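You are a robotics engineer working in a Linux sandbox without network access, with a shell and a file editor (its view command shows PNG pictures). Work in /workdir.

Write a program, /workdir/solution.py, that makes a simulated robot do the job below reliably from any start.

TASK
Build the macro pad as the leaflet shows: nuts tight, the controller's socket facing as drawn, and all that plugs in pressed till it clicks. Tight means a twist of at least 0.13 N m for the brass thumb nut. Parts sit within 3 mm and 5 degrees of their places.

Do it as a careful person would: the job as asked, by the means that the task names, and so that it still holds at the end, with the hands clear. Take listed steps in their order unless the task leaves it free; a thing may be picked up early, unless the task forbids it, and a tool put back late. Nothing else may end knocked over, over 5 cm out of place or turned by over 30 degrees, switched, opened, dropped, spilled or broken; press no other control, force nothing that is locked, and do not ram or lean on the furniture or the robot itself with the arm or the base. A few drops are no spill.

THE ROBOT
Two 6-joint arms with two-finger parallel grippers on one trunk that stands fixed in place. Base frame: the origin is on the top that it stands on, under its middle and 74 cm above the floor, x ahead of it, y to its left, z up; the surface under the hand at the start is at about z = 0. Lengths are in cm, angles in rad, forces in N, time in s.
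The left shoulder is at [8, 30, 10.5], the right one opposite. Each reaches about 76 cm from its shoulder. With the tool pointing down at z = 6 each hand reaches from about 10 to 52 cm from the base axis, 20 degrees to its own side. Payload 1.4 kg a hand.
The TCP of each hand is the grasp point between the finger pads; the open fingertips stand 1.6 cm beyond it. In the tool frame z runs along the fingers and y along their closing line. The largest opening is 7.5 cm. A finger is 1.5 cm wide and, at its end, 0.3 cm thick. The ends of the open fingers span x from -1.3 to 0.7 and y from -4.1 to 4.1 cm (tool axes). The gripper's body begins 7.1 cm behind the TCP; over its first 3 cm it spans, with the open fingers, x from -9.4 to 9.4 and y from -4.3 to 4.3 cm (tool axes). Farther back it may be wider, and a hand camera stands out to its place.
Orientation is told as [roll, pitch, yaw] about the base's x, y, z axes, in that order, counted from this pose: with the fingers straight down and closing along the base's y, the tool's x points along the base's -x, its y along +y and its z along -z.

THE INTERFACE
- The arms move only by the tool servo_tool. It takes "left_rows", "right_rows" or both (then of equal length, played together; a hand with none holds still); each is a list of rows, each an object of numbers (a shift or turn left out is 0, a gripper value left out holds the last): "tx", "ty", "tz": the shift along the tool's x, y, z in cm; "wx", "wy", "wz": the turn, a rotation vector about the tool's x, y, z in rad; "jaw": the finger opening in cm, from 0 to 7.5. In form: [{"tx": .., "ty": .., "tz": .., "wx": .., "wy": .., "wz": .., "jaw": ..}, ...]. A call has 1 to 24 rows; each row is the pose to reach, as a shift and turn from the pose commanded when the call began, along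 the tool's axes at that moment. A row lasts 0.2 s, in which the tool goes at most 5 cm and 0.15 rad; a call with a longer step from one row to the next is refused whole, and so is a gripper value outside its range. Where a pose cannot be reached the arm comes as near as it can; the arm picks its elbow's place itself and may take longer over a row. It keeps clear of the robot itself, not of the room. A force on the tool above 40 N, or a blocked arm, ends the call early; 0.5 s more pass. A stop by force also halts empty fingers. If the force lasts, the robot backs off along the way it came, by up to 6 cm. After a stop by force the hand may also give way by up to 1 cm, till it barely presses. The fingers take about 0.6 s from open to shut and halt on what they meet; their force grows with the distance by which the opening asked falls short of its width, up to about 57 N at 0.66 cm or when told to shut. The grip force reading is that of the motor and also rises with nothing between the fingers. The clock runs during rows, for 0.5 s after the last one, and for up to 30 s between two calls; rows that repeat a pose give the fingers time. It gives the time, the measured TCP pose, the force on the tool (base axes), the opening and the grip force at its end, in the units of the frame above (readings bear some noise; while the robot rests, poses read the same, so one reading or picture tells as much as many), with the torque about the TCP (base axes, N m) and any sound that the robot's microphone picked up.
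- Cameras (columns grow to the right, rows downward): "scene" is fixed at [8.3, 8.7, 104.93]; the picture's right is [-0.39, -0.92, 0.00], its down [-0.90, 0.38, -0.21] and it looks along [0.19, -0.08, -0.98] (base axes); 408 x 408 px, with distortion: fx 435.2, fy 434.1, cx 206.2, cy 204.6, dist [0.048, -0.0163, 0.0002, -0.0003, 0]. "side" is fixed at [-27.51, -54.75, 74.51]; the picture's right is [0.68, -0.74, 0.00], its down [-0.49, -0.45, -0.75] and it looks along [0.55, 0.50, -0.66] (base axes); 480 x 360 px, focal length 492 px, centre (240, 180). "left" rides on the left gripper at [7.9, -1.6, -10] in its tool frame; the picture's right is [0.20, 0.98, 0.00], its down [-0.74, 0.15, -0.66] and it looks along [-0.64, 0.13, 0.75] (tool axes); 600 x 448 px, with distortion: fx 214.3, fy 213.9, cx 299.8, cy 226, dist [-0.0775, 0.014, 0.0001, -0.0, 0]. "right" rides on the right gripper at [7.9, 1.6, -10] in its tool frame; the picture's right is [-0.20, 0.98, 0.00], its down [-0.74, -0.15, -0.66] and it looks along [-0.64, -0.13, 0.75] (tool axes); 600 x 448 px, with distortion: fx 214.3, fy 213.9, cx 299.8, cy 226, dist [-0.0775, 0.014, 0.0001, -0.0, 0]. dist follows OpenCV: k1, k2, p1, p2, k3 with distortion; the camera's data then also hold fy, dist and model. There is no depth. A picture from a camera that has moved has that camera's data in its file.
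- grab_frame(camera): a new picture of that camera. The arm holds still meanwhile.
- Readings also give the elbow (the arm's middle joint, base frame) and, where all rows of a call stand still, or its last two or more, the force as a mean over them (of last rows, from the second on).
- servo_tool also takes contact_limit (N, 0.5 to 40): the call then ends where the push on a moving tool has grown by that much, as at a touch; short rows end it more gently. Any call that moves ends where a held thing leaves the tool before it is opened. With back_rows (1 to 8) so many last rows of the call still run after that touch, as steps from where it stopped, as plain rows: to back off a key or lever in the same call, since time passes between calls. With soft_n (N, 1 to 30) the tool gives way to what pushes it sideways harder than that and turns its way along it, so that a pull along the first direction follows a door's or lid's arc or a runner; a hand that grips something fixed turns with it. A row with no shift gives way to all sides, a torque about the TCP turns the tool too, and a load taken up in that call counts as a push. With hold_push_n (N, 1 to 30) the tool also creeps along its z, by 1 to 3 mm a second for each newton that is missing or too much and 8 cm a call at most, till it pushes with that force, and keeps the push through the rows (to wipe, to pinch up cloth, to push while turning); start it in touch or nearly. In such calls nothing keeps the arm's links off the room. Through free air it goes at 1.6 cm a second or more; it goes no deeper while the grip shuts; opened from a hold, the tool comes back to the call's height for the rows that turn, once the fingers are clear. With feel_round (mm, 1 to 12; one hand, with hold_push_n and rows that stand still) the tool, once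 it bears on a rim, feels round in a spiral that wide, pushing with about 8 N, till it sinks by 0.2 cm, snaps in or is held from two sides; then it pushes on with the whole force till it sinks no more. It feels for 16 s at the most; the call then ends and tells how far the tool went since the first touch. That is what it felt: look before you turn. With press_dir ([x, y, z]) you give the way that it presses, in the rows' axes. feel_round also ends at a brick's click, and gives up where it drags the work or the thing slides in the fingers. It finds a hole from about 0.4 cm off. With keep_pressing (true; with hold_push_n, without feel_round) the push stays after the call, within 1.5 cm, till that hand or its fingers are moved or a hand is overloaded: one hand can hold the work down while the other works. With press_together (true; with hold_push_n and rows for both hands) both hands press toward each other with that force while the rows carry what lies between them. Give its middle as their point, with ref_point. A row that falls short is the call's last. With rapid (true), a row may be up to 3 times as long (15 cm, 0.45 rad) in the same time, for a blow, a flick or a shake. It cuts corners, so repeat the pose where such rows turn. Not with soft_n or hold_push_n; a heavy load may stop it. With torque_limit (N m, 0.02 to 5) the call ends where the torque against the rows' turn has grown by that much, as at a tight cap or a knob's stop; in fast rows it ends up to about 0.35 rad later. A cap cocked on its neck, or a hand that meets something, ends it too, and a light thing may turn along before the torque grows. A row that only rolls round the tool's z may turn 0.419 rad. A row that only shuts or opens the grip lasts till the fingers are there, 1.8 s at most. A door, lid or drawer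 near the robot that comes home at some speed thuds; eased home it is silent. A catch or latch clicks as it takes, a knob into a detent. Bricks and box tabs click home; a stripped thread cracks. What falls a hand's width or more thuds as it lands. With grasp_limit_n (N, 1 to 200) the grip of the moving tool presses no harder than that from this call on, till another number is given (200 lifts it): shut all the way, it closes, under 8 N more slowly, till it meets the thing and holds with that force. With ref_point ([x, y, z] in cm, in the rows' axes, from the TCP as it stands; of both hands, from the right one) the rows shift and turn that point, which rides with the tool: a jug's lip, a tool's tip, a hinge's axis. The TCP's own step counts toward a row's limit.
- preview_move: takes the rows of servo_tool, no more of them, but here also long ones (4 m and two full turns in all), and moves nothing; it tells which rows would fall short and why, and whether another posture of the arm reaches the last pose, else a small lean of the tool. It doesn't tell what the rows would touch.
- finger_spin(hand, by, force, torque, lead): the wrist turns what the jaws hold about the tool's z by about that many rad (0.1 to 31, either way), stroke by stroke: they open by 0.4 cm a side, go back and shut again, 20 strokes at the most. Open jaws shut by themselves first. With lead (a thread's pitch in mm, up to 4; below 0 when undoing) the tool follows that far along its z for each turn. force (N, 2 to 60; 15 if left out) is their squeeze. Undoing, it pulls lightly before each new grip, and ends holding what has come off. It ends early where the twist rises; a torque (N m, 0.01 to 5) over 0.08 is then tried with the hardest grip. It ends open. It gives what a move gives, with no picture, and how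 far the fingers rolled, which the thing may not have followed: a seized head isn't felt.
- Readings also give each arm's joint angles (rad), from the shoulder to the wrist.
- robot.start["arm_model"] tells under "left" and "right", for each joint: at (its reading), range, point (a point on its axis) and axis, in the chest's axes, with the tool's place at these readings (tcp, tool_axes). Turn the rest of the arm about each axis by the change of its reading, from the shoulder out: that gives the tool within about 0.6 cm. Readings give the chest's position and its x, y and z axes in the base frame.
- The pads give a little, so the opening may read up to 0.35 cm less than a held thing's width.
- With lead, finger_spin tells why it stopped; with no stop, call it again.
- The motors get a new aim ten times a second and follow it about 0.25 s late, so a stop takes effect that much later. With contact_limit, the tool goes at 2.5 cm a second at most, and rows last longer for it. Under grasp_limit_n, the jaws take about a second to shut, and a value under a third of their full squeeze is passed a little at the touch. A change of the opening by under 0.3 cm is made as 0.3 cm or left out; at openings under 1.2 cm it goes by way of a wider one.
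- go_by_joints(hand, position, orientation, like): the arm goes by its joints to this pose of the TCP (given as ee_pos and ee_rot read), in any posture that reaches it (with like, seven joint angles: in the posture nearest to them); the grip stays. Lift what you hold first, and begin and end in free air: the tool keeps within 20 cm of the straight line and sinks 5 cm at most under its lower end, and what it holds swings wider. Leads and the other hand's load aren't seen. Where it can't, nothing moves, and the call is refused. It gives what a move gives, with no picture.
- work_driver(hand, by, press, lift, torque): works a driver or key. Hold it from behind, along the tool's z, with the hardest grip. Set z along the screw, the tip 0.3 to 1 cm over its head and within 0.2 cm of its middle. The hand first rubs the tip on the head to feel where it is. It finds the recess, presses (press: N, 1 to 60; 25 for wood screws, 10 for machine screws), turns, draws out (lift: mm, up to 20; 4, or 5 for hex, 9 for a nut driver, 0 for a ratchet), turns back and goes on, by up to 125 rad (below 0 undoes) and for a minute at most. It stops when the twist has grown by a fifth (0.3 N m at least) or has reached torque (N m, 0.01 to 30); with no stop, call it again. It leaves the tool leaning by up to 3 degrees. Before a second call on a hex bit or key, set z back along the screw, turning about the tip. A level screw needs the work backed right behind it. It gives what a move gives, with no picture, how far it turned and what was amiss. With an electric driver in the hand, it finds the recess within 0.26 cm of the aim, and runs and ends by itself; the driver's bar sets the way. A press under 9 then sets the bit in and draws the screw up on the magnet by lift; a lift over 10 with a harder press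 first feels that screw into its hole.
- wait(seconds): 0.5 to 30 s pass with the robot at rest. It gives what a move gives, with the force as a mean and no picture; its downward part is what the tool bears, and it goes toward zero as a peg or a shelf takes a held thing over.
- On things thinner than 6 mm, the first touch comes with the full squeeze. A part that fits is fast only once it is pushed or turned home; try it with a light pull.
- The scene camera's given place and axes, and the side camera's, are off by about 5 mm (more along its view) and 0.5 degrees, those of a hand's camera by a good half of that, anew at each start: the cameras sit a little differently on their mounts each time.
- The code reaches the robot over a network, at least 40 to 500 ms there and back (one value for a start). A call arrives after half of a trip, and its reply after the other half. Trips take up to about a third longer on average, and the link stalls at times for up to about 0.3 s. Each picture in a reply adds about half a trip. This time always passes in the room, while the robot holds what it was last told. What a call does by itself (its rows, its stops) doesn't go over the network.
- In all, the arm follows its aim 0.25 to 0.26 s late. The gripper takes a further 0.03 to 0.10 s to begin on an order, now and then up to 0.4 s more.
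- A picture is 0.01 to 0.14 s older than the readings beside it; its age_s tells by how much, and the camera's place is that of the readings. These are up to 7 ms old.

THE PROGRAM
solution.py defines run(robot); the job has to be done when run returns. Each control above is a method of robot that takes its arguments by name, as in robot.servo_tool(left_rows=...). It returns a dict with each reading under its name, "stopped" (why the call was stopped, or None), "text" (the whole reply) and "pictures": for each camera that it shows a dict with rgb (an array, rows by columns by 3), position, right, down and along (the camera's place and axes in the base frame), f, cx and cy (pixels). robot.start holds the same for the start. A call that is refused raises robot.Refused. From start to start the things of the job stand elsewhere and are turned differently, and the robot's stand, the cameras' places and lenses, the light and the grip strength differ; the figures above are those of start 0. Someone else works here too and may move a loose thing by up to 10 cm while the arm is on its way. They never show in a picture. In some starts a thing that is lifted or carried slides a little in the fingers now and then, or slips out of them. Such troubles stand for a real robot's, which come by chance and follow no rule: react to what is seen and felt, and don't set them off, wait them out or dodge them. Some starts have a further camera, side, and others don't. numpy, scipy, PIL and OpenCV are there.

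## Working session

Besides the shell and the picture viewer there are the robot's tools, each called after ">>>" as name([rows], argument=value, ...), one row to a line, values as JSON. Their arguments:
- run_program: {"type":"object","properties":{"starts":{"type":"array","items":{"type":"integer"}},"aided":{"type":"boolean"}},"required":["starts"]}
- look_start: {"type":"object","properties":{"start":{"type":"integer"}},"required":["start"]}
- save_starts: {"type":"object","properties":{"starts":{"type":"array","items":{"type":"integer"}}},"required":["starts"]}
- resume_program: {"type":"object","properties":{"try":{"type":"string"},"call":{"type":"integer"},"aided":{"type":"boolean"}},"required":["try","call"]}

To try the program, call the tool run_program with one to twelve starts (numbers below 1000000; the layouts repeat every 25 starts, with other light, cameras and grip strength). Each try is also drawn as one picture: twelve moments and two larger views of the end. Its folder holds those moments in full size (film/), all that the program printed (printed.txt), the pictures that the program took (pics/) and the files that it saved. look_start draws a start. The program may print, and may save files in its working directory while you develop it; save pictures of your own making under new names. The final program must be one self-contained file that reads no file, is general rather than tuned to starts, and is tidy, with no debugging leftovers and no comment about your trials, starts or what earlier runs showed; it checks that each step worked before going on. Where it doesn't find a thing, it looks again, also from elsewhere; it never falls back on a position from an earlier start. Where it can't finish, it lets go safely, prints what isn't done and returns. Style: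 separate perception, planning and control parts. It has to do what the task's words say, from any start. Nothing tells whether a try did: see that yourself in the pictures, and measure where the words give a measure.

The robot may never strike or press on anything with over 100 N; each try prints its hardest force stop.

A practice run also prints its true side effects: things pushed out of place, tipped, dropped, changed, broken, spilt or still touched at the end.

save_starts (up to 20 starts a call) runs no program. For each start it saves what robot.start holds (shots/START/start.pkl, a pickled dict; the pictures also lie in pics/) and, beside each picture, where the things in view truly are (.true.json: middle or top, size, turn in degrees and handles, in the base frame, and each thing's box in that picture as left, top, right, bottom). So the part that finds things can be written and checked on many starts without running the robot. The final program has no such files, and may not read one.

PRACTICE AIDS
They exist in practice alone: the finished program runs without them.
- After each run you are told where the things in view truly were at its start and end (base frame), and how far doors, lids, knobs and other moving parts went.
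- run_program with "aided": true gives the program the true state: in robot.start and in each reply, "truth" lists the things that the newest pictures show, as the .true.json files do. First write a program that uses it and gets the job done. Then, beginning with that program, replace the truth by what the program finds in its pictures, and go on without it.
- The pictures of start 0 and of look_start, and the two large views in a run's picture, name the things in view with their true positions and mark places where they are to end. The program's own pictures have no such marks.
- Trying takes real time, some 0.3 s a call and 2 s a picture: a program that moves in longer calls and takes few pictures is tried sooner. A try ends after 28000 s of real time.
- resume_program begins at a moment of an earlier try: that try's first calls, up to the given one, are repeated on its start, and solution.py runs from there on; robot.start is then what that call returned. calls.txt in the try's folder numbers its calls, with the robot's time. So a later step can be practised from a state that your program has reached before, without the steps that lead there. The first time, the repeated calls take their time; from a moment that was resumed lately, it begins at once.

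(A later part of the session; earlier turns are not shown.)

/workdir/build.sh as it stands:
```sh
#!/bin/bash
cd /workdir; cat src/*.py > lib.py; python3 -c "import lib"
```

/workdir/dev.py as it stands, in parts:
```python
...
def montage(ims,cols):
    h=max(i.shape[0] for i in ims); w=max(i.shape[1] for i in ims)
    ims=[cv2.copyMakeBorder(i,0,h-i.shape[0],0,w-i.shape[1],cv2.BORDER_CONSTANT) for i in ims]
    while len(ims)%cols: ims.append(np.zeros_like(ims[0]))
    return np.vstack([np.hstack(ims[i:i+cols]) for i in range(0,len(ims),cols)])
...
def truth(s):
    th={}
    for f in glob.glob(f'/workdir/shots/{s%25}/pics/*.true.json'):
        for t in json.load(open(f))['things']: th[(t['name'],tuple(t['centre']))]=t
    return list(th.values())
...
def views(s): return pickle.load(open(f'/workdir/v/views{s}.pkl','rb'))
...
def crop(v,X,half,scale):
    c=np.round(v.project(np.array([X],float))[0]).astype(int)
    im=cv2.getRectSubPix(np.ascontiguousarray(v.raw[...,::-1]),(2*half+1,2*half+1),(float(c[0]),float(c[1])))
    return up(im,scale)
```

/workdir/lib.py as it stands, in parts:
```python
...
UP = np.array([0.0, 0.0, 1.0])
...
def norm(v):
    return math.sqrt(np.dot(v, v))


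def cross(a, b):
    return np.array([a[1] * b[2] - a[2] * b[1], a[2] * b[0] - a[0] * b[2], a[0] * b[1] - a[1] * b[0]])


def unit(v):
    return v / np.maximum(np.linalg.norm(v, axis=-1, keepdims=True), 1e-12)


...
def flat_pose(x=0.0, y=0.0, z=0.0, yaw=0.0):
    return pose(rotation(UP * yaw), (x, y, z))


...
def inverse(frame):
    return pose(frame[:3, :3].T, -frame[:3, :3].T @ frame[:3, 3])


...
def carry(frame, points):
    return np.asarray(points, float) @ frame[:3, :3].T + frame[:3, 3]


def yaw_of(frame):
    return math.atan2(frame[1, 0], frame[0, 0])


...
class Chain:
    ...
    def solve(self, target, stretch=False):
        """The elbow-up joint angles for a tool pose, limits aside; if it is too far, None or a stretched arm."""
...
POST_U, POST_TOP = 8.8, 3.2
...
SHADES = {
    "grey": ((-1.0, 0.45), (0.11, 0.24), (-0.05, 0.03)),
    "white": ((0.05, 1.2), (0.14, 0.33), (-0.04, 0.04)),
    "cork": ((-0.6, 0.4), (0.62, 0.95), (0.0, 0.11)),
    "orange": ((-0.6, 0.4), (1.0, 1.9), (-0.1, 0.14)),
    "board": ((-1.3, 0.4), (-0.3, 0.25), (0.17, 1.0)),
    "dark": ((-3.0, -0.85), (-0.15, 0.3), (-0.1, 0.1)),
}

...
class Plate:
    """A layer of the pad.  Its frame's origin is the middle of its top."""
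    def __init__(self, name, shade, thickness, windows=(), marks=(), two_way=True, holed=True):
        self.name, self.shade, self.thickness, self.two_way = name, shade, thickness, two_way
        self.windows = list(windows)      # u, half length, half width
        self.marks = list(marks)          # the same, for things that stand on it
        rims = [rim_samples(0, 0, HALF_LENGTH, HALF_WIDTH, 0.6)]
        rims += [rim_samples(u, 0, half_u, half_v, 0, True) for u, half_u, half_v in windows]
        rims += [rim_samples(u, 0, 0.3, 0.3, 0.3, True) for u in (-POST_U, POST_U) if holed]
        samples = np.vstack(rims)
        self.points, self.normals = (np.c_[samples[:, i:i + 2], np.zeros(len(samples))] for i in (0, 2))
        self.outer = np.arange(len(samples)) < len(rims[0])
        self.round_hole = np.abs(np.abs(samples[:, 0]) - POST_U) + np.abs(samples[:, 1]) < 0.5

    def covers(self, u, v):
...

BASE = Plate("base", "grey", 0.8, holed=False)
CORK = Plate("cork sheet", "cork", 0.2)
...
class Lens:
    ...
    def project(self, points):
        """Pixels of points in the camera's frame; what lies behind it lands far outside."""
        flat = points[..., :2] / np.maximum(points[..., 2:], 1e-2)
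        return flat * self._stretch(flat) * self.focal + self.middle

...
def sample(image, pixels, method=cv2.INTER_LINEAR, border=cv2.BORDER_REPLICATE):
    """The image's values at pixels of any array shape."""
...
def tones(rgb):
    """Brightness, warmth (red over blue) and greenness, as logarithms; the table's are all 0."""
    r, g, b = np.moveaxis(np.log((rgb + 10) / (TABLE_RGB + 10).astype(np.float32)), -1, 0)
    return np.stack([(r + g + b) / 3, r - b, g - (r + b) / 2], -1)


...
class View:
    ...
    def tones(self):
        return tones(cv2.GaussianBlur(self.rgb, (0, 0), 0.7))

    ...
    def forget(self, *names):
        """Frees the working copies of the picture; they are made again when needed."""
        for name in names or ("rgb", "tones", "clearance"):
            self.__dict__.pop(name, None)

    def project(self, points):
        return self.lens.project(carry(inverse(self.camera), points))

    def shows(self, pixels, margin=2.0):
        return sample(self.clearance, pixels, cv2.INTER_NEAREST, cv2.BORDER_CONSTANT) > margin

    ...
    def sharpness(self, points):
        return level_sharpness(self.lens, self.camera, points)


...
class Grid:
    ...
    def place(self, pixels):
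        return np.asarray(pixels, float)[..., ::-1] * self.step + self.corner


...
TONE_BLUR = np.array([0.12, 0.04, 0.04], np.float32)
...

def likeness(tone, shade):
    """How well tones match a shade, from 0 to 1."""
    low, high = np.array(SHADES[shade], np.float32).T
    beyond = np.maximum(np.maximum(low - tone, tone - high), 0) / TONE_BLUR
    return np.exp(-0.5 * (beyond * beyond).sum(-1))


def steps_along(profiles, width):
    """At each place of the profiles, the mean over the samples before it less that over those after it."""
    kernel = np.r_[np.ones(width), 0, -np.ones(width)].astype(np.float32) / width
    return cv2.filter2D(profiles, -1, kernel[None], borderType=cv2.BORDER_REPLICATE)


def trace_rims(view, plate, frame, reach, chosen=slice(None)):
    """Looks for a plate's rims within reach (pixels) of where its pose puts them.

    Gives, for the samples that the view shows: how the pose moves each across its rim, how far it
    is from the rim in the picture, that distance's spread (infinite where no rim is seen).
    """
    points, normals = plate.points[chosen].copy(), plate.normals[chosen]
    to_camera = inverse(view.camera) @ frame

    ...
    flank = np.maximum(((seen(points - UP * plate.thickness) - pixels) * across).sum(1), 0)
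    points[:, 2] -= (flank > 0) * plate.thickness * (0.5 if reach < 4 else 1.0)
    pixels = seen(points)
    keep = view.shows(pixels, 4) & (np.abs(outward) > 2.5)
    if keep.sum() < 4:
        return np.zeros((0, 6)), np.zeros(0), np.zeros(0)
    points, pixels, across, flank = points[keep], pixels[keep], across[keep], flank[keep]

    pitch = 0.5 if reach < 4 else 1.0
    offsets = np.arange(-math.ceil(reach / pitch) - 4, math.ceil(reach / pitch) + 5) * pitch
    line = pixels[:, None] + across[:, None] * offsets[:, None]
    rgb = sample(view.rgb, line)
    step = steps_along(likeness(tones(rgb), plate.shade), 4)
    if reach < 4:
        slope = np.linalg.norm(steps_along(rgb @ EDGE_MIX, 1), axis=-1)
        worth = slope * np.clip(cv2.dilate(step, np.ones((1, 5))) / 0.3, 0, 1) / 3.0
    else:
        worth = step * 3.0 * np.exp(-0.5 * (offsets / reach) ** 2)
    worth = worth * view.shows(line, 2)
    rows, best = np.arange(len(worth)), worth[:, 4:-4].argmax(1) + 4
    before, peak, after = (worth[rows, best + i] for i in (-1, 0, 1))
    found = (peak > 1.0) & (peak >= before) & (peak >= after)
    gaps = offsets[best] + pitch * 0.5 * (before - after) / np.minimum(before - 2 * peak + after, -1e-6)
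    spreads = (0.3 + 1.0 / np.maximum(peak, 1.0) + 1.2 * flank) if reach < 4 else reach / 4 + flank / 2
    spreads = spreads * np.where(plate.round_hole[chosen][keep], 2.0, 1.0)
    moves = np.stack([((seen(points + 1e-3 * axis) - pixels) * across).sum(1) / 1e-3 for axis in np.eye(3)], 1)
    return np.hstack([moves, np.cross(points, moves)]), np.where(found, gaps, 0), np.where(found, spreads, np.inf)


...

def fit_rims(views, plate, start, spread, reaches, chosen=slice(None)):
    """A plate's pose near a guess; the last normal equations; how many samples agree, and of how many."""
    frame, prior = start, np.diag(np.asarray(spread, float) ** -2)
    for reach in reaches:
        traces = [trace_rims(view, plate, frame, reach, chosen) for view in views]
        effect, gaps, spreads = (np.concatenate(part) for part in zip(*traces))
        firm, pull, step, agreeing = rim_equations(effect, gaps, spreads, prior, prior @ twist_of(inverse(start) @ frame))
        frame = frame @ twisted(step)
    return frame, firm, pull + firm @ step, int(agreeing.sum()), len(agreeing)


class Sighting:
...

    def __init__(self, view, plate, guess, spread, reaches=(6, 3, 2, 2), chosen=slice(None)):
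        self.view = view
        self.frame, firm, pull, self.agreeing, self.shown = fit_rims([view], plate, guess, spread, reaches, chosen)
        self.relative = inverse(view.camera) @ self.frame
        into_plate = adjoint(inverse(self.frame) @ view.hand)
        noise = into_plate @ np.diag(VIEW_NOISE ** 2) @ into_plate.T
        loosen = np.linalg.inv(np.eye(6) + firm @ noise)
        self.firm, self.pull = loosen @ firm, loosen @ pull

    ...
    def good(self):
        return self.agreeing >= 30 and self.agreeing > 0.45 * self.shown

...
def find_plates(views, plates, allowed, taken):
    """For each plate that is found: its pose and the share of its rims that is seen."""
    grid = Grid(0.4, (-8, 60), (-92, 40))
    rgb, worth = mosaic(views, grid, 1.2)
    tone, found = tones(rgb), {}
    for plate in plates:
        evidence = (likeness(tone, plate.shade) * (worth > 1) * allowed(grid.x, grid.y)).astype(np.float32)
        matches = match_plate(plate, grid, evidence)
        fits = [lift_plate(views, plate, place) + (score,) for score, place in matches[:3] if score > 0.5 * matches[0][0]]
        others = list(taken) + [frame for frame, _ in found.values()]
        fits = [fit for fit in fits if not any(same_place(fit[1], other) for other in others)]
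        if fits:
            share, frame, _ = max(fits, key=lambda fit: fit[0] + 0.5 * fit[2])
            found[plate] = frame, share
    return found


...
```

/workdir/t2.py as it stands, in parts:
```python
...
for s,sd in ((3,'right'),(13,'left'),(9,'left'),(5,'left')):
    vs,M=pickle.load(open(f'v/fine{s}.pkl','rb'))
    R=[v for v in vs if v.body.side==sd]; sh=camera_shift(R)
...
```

View /workdir/v/a.png

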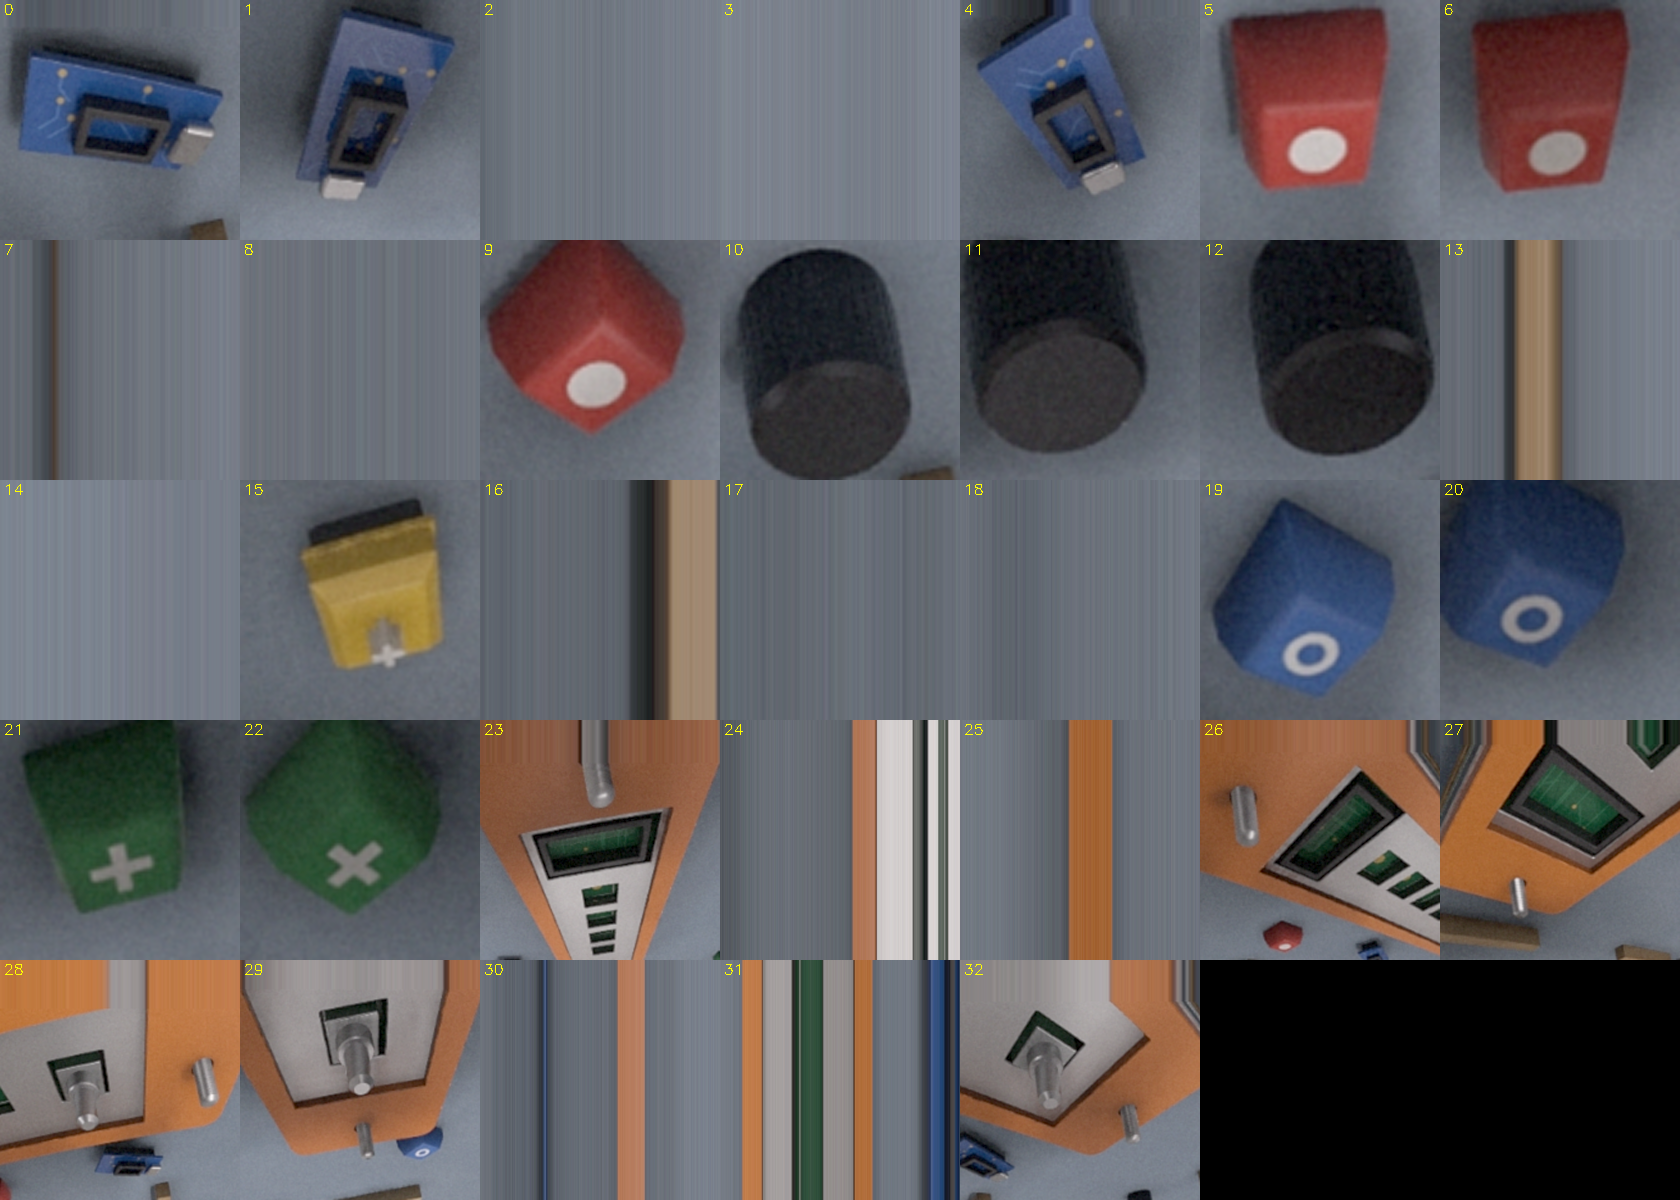

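```bash
cd /workdir && cat > t.py <<'E'
from lib import *
from dev import *
np.set_printoptions(suppress=True,linewidth=200,precision=2)
COL={'red':(0,0,255),'yellow':(0,230,230),'green':(0,200,0),'blue k':(255,0,0),'blue c':(255,180,0),'brass':(0,100,160),'small':(200,0,200)}
im=np.full((900,1500,3),255,np.uint8); im2=im.copy()
def px(w,g): return int(750+w*330),int(450-g*450)
D={k:[] for k in COL}
for s in range(15):
    vs,F=pickle.load(open(f'v/fine{s}.pkl','rb')); T=truth(s)
    for t in T:
        k=[k for k in COL if t['name'].startswith(k) and t['size'][0]<3]
        if not k: continue
        c=np.array(t['centre'])
        for v in vs:
            if not(v.sharpness(c)>7 and v.shows(v.project(c[None]),16)[0]): continue
            X=c+np.random.uniform(-1,1,(200,3))*([.9,.9,0] if k[0] in('small','blue c') else[.6,.6,.3])
            T_=sample(v.tones,v.project(X)); T_=T_[np.hypot(T_[:,1],2*T_[:,2])>.2]
            D[k[0]].append(T_[:40])
for k,d in D.items():
    d=np.vstack(d); print(k,len(d),'\n',np.percentile(d,[3,10,25,50,75,90,97],axis=0).T)
    for l,w,g in d[::2]: cv2.circle(im,px(w,g),1,COL[k],-1)
for w in np.arange(-2,2.1,.5):
    cv2.line(im,px(w,-1),px(w,1),(200,200,200)); cv2.putText(im,str(w),px(w,-.95),0,.5,(0,0,0))
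for g in np.arange(-.8,.9,.2):
    cv2.line(im,px(-2.2,g),px(2.2,g),(200,200,200)); cv2.putText(im,f'{g:.1f}',px(-2.2,g),0,.5,(0,0,0))
cv2.imwrite('v/a.png',im)
E
python3 t.py
```

```text
red 6200 
 [[-0.87 -0.71 -0.52 -0.3  -0.07  0.22  0.47]
 [ 0.26  0.41  0.64  0.93  1.1   1.17  1.24]
 [-0.46 -0.44 -0.4  -0.34 -0.21 -0.11 -0.05]]
yellow 4840 
 [[-0.49 -0.32 -0.17 -0.02  0.12  0.3   0.48]
 [ 0.33  0.5   0.77  1.06  1.22  1.3   1.37]
 [ 0.04  0.08  0.16  0.26  0.32  0.35  0.37]]
green 3040 
 [[-0.79 -0.62 -0.45 -0.3  -0.11  0.09  0.28]
 [-0.01  0.01  0.04  0.07  0.13  0.18  0.21]
 [ 0.11  0.16  0.25  0.37  0.46  0.51  0.53]]
blue k 2680 
 [[-0.72 -0.57 -0.43 -0.28 -0.15 -0.    0.11]
 [-0.71 -0.67 -0.61 -0.5  -0.36 -0.25 -0.19]
 [-0.09 -0.08 -0.07 -0.06 -0.05 -0.05 -0.04]]
blue c 2264 
 [[-1.06 -0.9  -0.75 -0.55 -0.35 -0.18 -0.05]
 [-0.86 -0.74 -0.54 -0.36 -0.22 -0.15 -0.11]
 [-0.1  -0.09 -0.08 -0.07 -0.05 -0.02  0.06]]
brass 4200 
 [[-0.9  -0.65 -0.46 -0.22 -0.01  0.29  0.55]
 [ 0.28  0.43  0.72  0.91  1.01  1.07  1.18]
 [ 0.04  0.07  0.14  0.19  0.21  0.23  0.25]]
small 2603 
 [[-1.42 -1.11 -0.96 -0.79 -0.6  -0.46 -0.36]
 [-0.05 -0.03  0.01  0.07  0.17  0.21  0.23]
 [-0.33 -0.28 -0.2  -0.13 -0.07 -0.02 -0.01]]
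```

View /workdir/v/a.png

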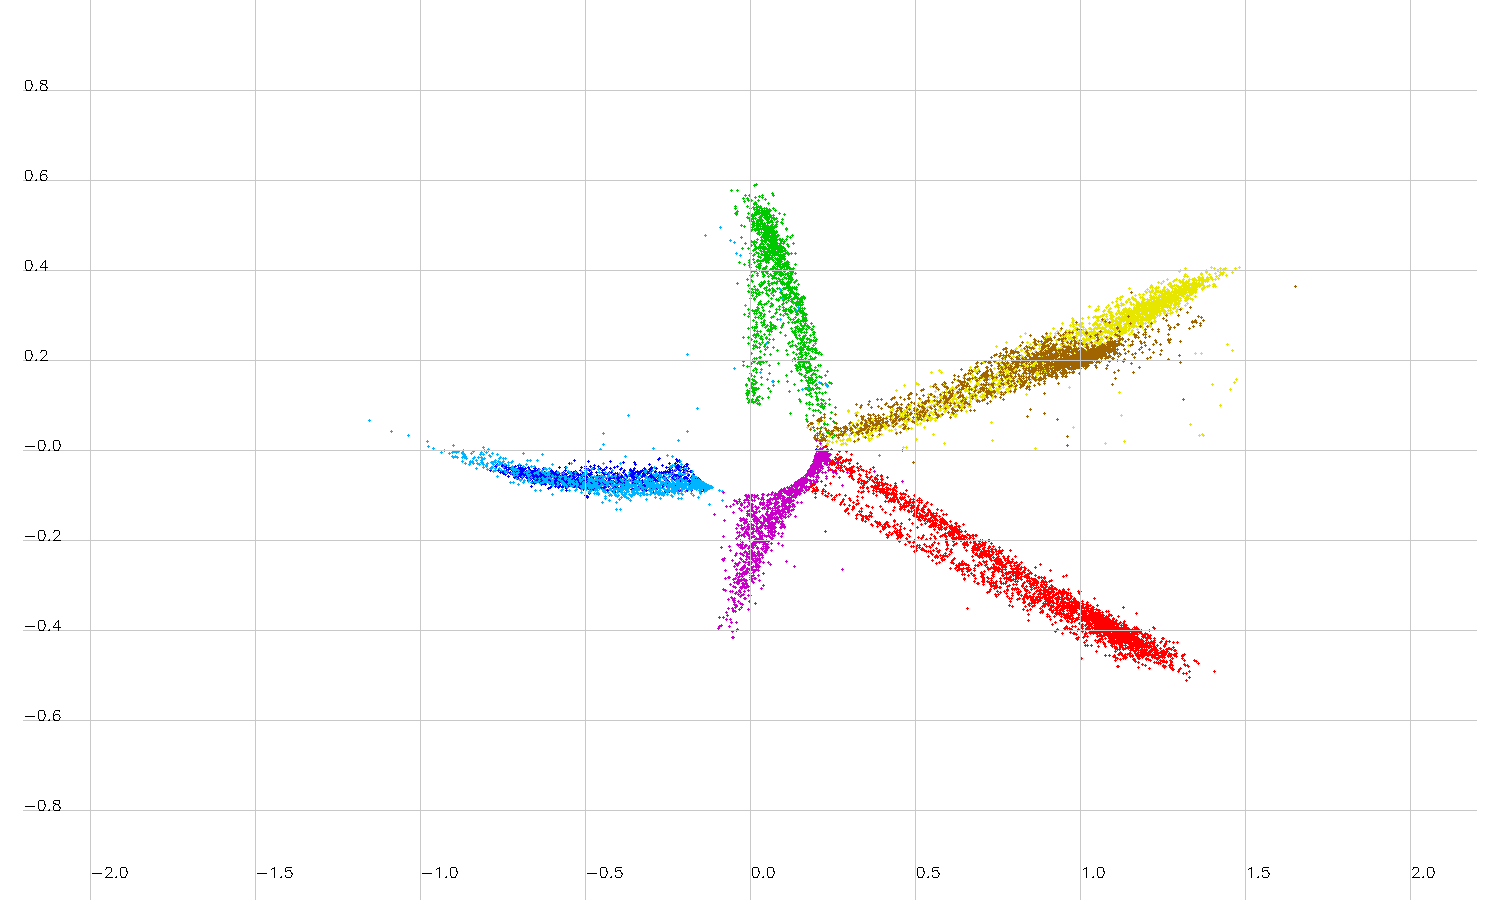

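```bash
cd /workdir && python3 - <<'E'
import re
p='src/25_kit.py'; s=open(p).read()
s=s.replace('''    "dark": ((-3.0, -0.85), (-0.15, 0.3), (-0.1, 0.1)),
''','''    "black": ((-3.0, -0.85), (-0.2, 0.35), (-0.12, 0.1)),
    "glare": ((0.6, 2.0), (0.15, 1.2), (-0.05, 0.3)),
    "red": ((-1.3, 0.8), (0.55, 1.7), (-0.7, -0.15)),
    "yellow": ((-1.2, 0.9), (0.6, 1.7), (0.15, 0.6)),
    "green": ((-1.4, 0.6), (-0.15, 0.25), (0.22, 0.8)),
    "blue": ((-1.4, 0.5), (-1.3, -0.25), (-0.16, 0.08)),
    "purple": ((-1.5, 0.3), (-0.2, 0.17), (-0.6, -0.13)),
''')
s=s.replace('''        self.name, self.shade, self.thickness, self.two_way = name, shade, thickness, two_way
''','''        self.name, self.shades, self.thickness, self.two_way = name, (shade,), thickness, two_way
''')
s=s.replace('''        self.outer = np.arange(len(samples)) < len(rims[0])
        self.round_hole = np.abs(np.abs(samples[:, 0]) - POST_U) + np.abs(samples[:, 1]) < 0.5
''','''        self.vague = 1.0 + (np.abs(np.abs(samples[:, 0]) - POST_U) + np.abs(samples[:, 1]) < 0.5)

    def outline(self, seen, rough):
        """Points on the rims; for each, the way off the plate in the picture, its flank's width and its vagueness."""
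        pixels = seen(self.points)
        along = unit(seen(self.points + 0.02 * np.cross(UP, self.normals)) - pixels)
        across = np.c_[-along[:, 1], along[:, 0]]
        outward = ((seen(self.points + 0.02 * self.normals) - pixels) * across).sum(1) / 0.02
        across *= np.sign(outward)[:, None]
        flank = np.maximum(((seen(self.points - UP * self.thickness) - pixels) * across).sum(1), 0)
        points = self.points - np.outer(flank > 0, UP) * self.thickness * (1.0 if rough else 0.5)
        return [values[np.abs(outward) > 2.5] for values in (points, across, flank, self.vague)]
''')
s=s.replace('BASE = Plate("base", "grey", 0.8,','BASE = Plate("base", "grey", 0.9,')
s+='''

def slab(half_u, half_v, *heights, middle=(0, 0)):
    return np.array([(middle[0] + a * half_u, middle[1] + b * half_v, z) for z in heights for a in (-1, 1) for b in (-1, 1)])


def disc(radius, *heights):
    return np.array([(radius * math.cos(a), radius * math.sin(a), z) for z in heights
                     for a in np.linspace(0, 2 * math.pi, 24, endpoint=False)])


class Part:
    """A small part.  Its frame's origin is the middle of its foot; its axes are the pad's once it is in place."""

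    def __init__(self, name, shades, corners, period):
        self.name, self.shades, self.period = name, shades, period
        self.corners = np.vstack(corners)

    def outline(self, seen, rough):
        """The same as a plate's, along the part's silhouette."""
        pixels = seen(self.corners)
        loop = cv2.convexHull(pixels.astype(np.float32), returnPoints=False)[:, 0]
        loop = np.r_[loop, loop[0]]
        edges = np.diff(pixels[loop], axis=0)
        arc = np.r_[0, np.cumsum(np.linalg.norm(edges, axis=1))]
        places = (np.arange(40) + 0.5) * arc[-1] / 40
        points = np.stack([np.interp(places, arc, values) for values in self.corners[loop].T], 1)
        along = unit(edges)[np.clip(np.searchsorted(arc, places) - 1, 0, len(edges) - 1)]
        return points, np.c_[along[:, 1], -along[:, 0]], np.zeros(40), np.ones(40)
'''
open(p,'w').write(s)
p='src/32_plates.py'; s=open(p).read()
a=s.index('def likeness'); b=s.index('def steps_along')
s=s[:a]+'''def likeness(tone, *shades):
    """How well tones match any of these shades, from 0 to 1."""
    ranges = [np.array(SHADES[shade], np.float32).T for shade in shades]
    beyond = [np.maximum(np.maximum(low - tone, tone - high), 0) / TONE_BLUR for low, high in ranges]
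    return np.exp(-0.5 * np.min([(far * far).sum(-1) for far in beyond], 0))


'''+s[b:]
a=s.index('def trace_rims'); b=s.index('    pitch = 0.5 if')
s=s[:a]+'''def trace_rims(view, thing, frame, reach):
    """Looks for a thing's rims within reach (pixels) of where its pose puts them.

    Gives, for the samples that the view shows: how the pose moves each across its rim, how far it
    is from the rim in the picture, that distance's spread (infinite where no rim is seen).
    """
    to_camera = inverse(view.camera) @ frame

    def seen(local):
        return view.lens.project(carry(to_camera, local))

    points, across, flank, vague = thing.outline(seen, reach >= 4)
    pixels = seen(points)
    keep = view.shows(pixels, 3) if len(points) else np.zeros(0, bool)
    if keep.sum() < 4:
        return np.zeros((0, 6)), np.zeros(0), np.zeros(0)
    points, pixels, across, flank, vague = (values[keep] for values in (points, pixels, across, flank, vague))

'''+s[b:]
s=s.replace('likeness(tones(rgb), plate.shade)','likeness(tones(rgb), *thing.shades)').replace('likeness(tone, plate.shade)','likeness(tone, *plate.shades)')
s=s.replace('''    spreads = spreads * np.where(plate.round_hole[chosen][keep], 2.0, 1.0)
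''','').replace('np.where(found, spreads, np.inf)','np.where(found, spreads * vague, np.inf)')
s=s.replace('def fit_rims(views, plate, start, spread, reaches, chosen=slice(None)):\n    """A plate\'s','def fit_rims(views, thing, start, spread, reaches):\n    """A thing\'s').replace('trace_rims(view, plate, frame, reach, chosen)','trace_rims(view, thing, frame, reach)')
s=s.replace(', reaches=(6, 3, 2, 2), chosen=slice(None)):',', reaches=(6, 3, 2, 2)):').replace('spread, reaches, chosen)','spread, reaches)')
open(p,'w').write(s)
E
./build.sh; cat > t.py <<'E'
from lib import *
from dev import *
from scipy.optimize import least_squares
np.set_printoptions(suppress=True,linewidth=200,precision=3)
S,bodies,pad,out=pickle.load(open('runs/012_start12/close.pkl','rb'))
vs=[v for n,v in out]+S.views[17:33]+S.views[:17]
M={
 'cap':(lambda d:[slab(.9,.9,0),slab(d[0],d[0],d[1]),slab(d[2],d[2],d[3])],[.88,.5,.65,1.1],('red',),(31.2,-23.3,169)),
 'switch':(lambda d:[slab(d[0],d[0],d[1],d[1]+.1),slab(d[2],d[2],d[3]),slab(d[4],d[4],d[5])],[.78,.5,.72,.9,.55,1.15],('yellow',),(22.6,-49.5,2)),
 'knob':(lambda d:[disc(d[0],0,d[1]),disc(d[0]-.1,d[1]+.1)],[1,1.5],('black','grey'),(32.5,-.6,0)),
 'nut':(lambda d:[disc(d[0],0,d[1]-.07),disc(d[0]-.07,d[1])],[.9,1.3],('yellow','glare'),(33.3,-52.8,0)),
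 'ctrl':(lambda d:[slab(d[0],d[1],d[2],d[3])],[.9,1.7,.6,.75],('blue',),(31.1,-14.9,-28)),
 'display':(lambda d:[slab(d[0],d[1],d[2],d[3])],[.75,1.5,.6,.8],('purple','black','grey'),(10.3,2.8,-77)),
}
ims=[]
for n,(f,d,sh,(x,y,yaw)) in M.items():
    d0=np.array(d,float); d=d0.copy(); c=np.array([x,y,.7])
    w=[float(v.sharpness(c)*v.shows(v.project(c[None]),25)[0]) for v in vs]
    use=[vs[i] for i in np.argsort(w)[::-1][:12] if w[i]>7]
    fr=[flat_pose(x,y,0,np.radians(yaw))]*len(use); mid=fr[0]
    for it in range(6):
        part=Part(n,sh,f(d),0); H=np.eye(len(d))/.1**2; g=(d0-d)/.1**2; rs=[]
        for k,v in enumerate(use):
            fr[k],_,_,a,b=fit_rims([v],part,mid,[.3,.3,.03,.005,.005,.05],(8,5,3,2,2))
            if a<25: continue
            to=inverse(v.camera)@fr[k]; seen=lambda l:v.lens.project(carry(to,l))
            E,gap,sp=trace_rims(v,part,fr[k],2); pts,ac,_,_=part.outline(seen,False)
            if len(gap)<40: continue
            base=(seen(part.corners)@ac.T).max(0)
            J=np.stack([((seen(np.vstack(f(d+.01*e)))@ac.T).max(0)-base)/.01 for e in np.eye(len(d))],1)
            W=1/(sp**2+gap**2); A=np.c_[J,E]; N=A.T@(A*W[:,None]); r=A.T@(W*gap); m=len(d)
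            N[m:,m:]+=np.diag(np.array([.3,.3,.03,.005,.005,.05])**-2.)
            K=N[:m,m:]@np.linalg.inv(N[m:,m:]); H+=N[:m,:m]-K@N[m:,:m]; g+=r[:m]-K@r[m:]; rs.append(np.median(np.abs(gap)))
        d=d+np.linalg.solve(H,g); mid=flat_pose(*np.median([q[:2,3] for q in fr],0),0,np.median([yaw_of(q) for q in fr]))
    print(n,d,np.sqrt(np.diag(np.linalg.inv(H))),np.array(rs),'scatter',np.std([q[:2,3] for q in fr],0))
    for k,v in enumerate(use[:7]):
        c=carry(fr[k],[0,0,.7]); pc=np.round(v.project(c[None])[0]); h=int(np.abs(v.project(carry(fr[k],part.corners))-pc).max()+4); sc=250/(2*h+1)
        im=cv2.resize(crop(v,c,h,1),(250,250),interpolation=cv2.INTER_CUBIC); im=(255*(im/255.)**.6).astype(np.uint8)
        q=(v.project(carry(fr[k],part.corners))-pc+h+.5)*sc-.5
        for u in q: cv2.circle(im,tuple(np.round(u).astype(int).tolist()),1,(0,255,255),-1)
        ims.append(im)
    ims+= [np.zeros((250,250,3),np.uint8)]*(-len(ims)%7)
cv2.imwrite('v/a.png',montage(ims,7))
E
python3 t.py
```

```text
cap [0.833 0.539 0.664 1.029] [0.005 0.024 0.007 0.008] [0.099 0.198 0.131 0.102 0.107 0.16  0.135 0.15  0.18  0.176 0.094 0.115] scatter [0.053 0.087]
switch [0.765 0.613 0.71  0.963 0.531 1.269] [0.005 0.036 0.015 0.046 0.03  0.042] [0.086 0.161 0.184 0.338 0.243] scatter [0.11 0.14]
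knob [1.001 1.473] [0.003 0.006] [0.163 0.163 0.268 0.145 0.102 0.201 0.086 0.066 0.306 0.097 0.084] scatter [0.117 0.084]
nut [0.9 1.3] [0.1 0.1] [] scatter [0.053 0.101]
ctrl [0.896 1.701 0.571 0.721] [0.006 0.008 0.038 0.033] [0.112 0.168 0.153 0.077 0.114 0.113] scatter [0.079 0.106]
display [0.846 1.439 0.569 0.821] [0.008 0.008 0.045 0.038] [0.11  0.044 0.186 0.076 0.068 0.096 0.073] scatter [0.098 0.183]
```

View /workdir/v/a.png

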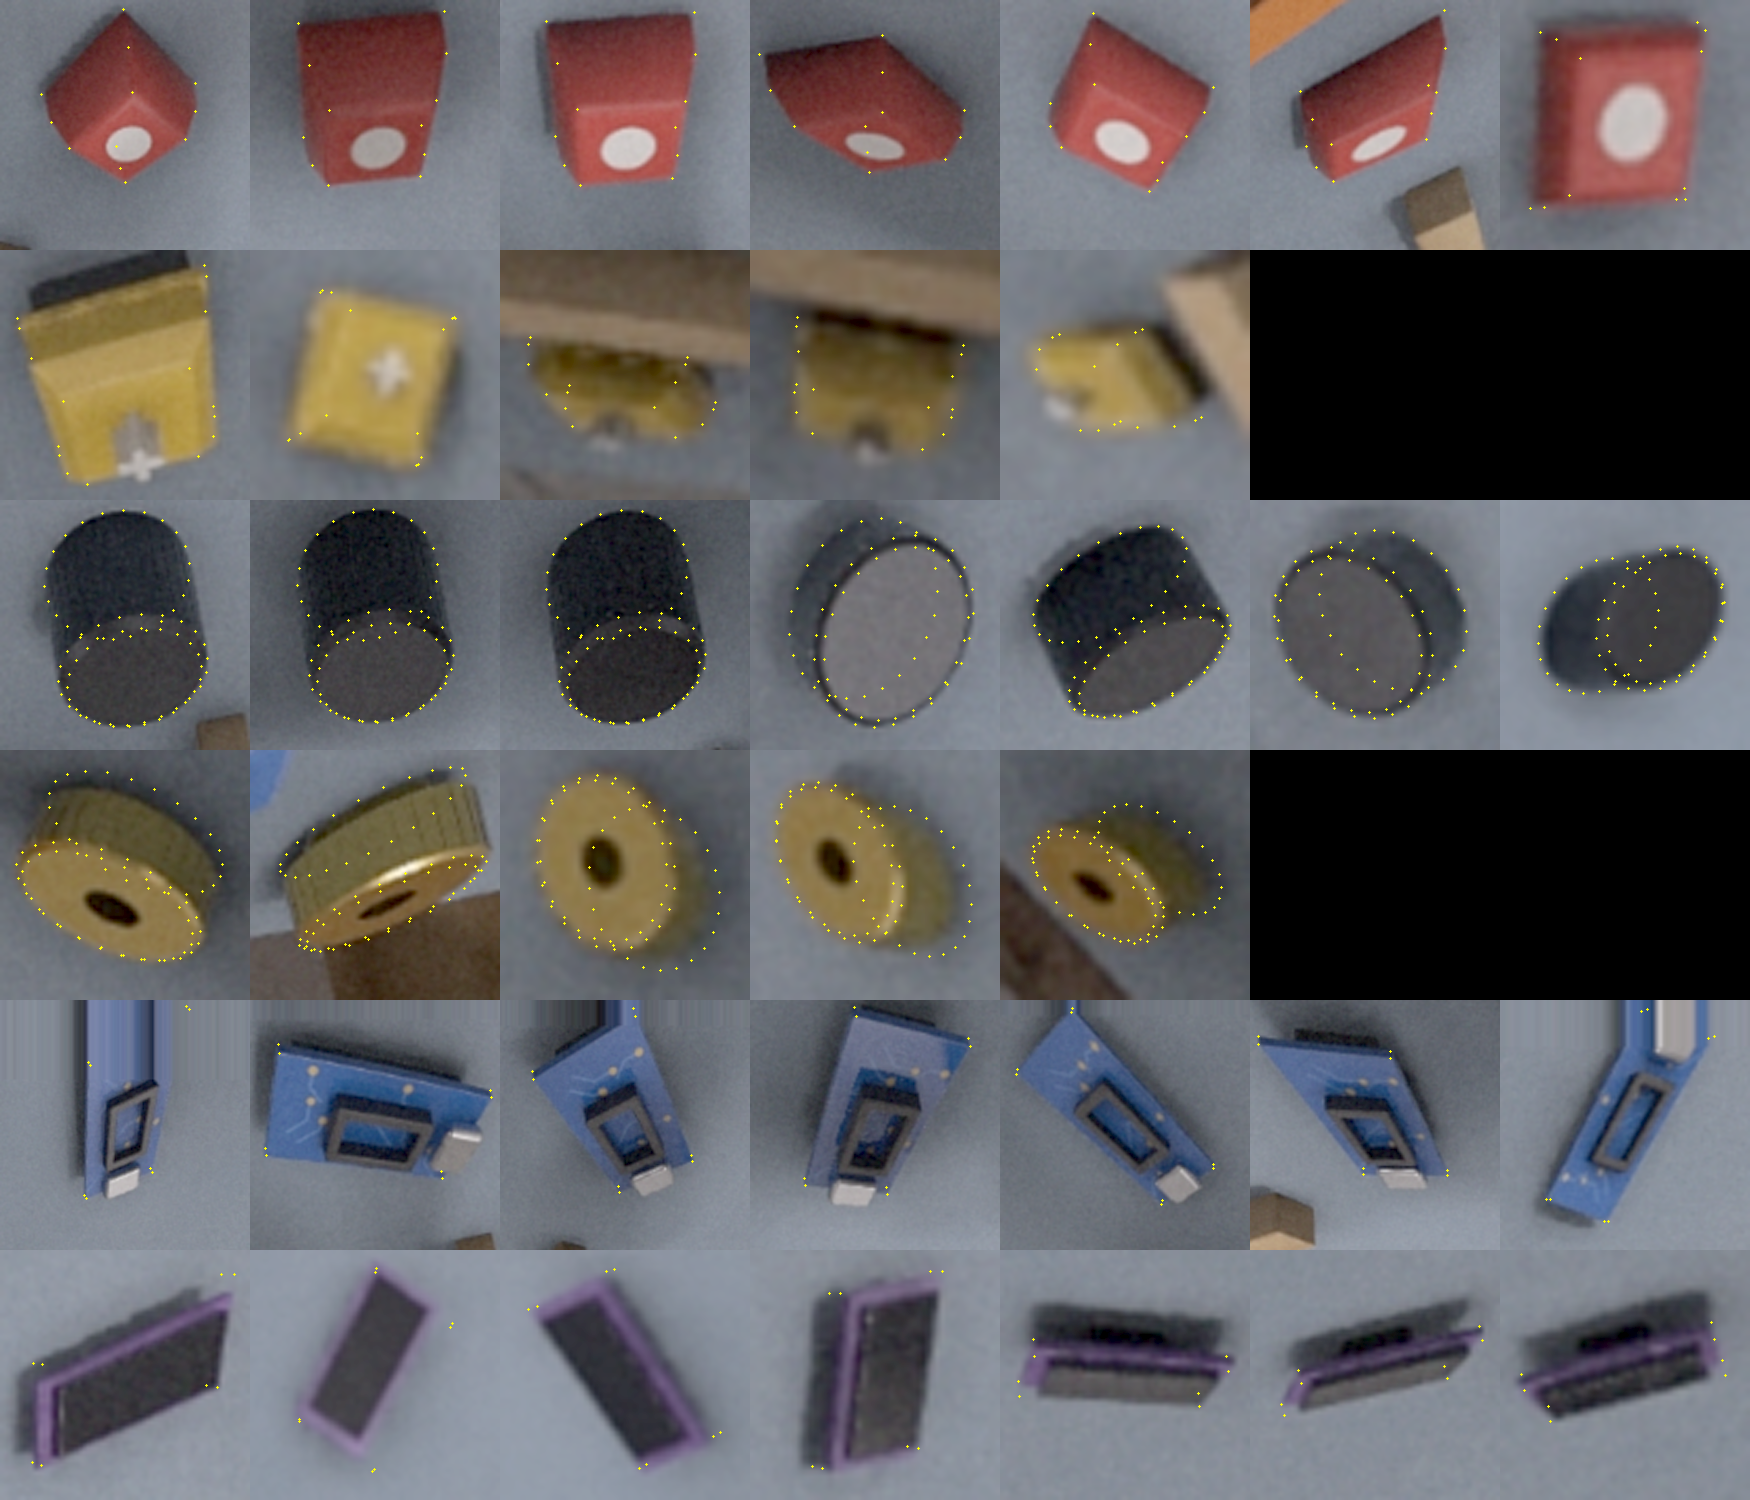

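```bash
cd /workdir && sed -i 's/^    "glare":/    "neutral": ((-3.0, 2.0), (0.12, 0.3), (-0.13, 0.04)),\n    "glare":/' src/25_kit.py && ./build.sh && cat > t.py <<'E'
from lib import *
from dev import *
np.set_printoptions(suppress=True,linewidth=200,precision=3)
M={
 'keycap':(lambda d:[slab(d[4],d[4],0),slab(d[0],d[0],d[1]),slab(d[2],d[2],d[3])],[.85,.5,.65,1.1,.9],None),
 'key switch':(lambda d:[slab(d[0],d[0],d[1],d[1]+.1),slab(d[2],d[2],d[3]),slab(d[4],d[4],d[5])],[.78,.5,.72,.9,.55,1.15],None),
 'nut':(lambda d:[disc(d[0],d[2],d[1]-.07),disc(d[0]-.07,d[1])],[.9,1.3,.3],('yellow','glare')),
 'controller':(lambda d:[slab(d[0],d[1],d[2],d[3])],[.9,1.7,.6,.75],('blue',)),
 'display':(lambda d:[slab(d[0],d[1],d[2],d[2]+.15),slab(d[3],d[4],d[5])],[.75,1.5,.6,.6,1.3,1.],('purple','neutral')),
}
ims=[]
data=[(pickle.load(open(f'v/fine{s}.pkl','rb'))[0],truth(s)) for s in range(15)]
for n,(f,d,sh) in M.items():
    d0=np.array(d,float); d=d0.copy(); use=[]
    for vs,T in data:
        for t in T:
            if n not in t['name']: continue
            c=np.array(t['centre']); w=[float(v.sharpness(c)*v.shows(v.project(c[None]),22)[0]) for v in vs]
            use+=[(vs[i],flat_pose(c[0],c[1],0,np.radians(t['yaw'])),sh or (t['name'].split()[0],)) for i in np.argsort(w)[::-1][:2] if w[i]>8]
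    use=use[::max(1,len(use)//50)]; fr=[u[1] for u in use]
    for it in range(4):
        H=np.eye(len(d))/.1**2; g=(d0-d)/.1**2; rs=[]; good=[]
        for k,(v,mid,shd) in enumerate(use):
            part=Part(n,shd,f(d),0)
            fr[k],_,_,a,b=fit_rims([v],part,mid,[.5,.5,.05,.005,.005,.05],(8,5,3,2,2))
            if a<30: continue
            to=inverse(v.camera)@fr[k]; seen=lambda l:v.lens.project(carry(to,l))
            E,gap,sp=trace_rims(v,part,fr[k],2); pts,ac,_,_=part.outline(seen,False)
            if len(gap)<40: continue
            base=(seen(part.corners)@ac.T).max(0)
            J=np.stack([((seen(np.vstack(f(d+.01*e)))@ac.T).max(0)-base)/.01 for e in np.eye(len(d))],1)
            W=1/(sp**2+gap**2); A=np.c_[J,E]; N=A.T@(A*W[:,None]); r=A.T@(W*gap); m=len(d)
            N[m:,m:]+=np.diag(np.array([.3,.3,.03,.005,.005,.05])**-2.)
            K=N[:m,m:]@np.linalg.inv(N[m:,m:]); H+=N[:m,:m]-K@N[m:,:m]; g+=r[:m]-K@r[m:]; rs.append(np.median(np.abs(gap))); good.append(k)
        d=d+np.linalg.solve(H,g)
    print(n,d,np.sqrt(np.diag(np.linalg.inv(H))),len(rs),len(use),np.median(rs))
    for k in good[::max(1,len(good)//7)][:7]:
        v=use[k][0]
        c=carry(fr[k],[0,0,.7]); pc=np.round(v.project(c[None])[0]); h=int(np.abs(v.project(carry(fr[k],part.corners))-pc).max()+4); sc=200/(2*h+1)
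        im=cv2.resize(crop(v,c,h,1),(200,200),interpolation=cv2.INTER_CUBIC); im=(255*(im/255.)**.6).astype(np.uint8)
        q=(v.project(carry(fr[k],part.corners))-pc+h+.5)*sc-.5
        for u in q: cv2.circle(im,tuple(np.round(u).astype(int).tolist()),1,(0,0,0),-1)
        ims.append(im)
    ims+= [np.zeros((200,200,3),np.uint8)]*(-len(ims)%7)
    for u in use: u[0].forget()
cv2.imwrite('v/a.png',montage(ims,7))
E
python3 t.py
```

```text
keycap [0.835 0.493 0.654 1.08  0.87 ] [0.005 0.021 0.006 0.011 0.003] 57 61 0.126900352537632
key switch [0.772 0.441 0.699 0.895 0.629 1.052] [0.002 0.017 0.008 0.029 0.014 0.028] 49 57 0.162980318069458
nut [0.859 1.341 0.278] [0.003 0.043 0.045] 36 56 0.14963016659021378
controller [0.905 1.705 0.631 0.686] [0.004 0.007 0.061 0.056] 14 28 0.10109098814427853
display [0.693 1.461 0.587 0.646 1.299 0.954] [0.005 0.005 0.028 0.015 0.025 0.038] 21 28 0.1723891794681549
```

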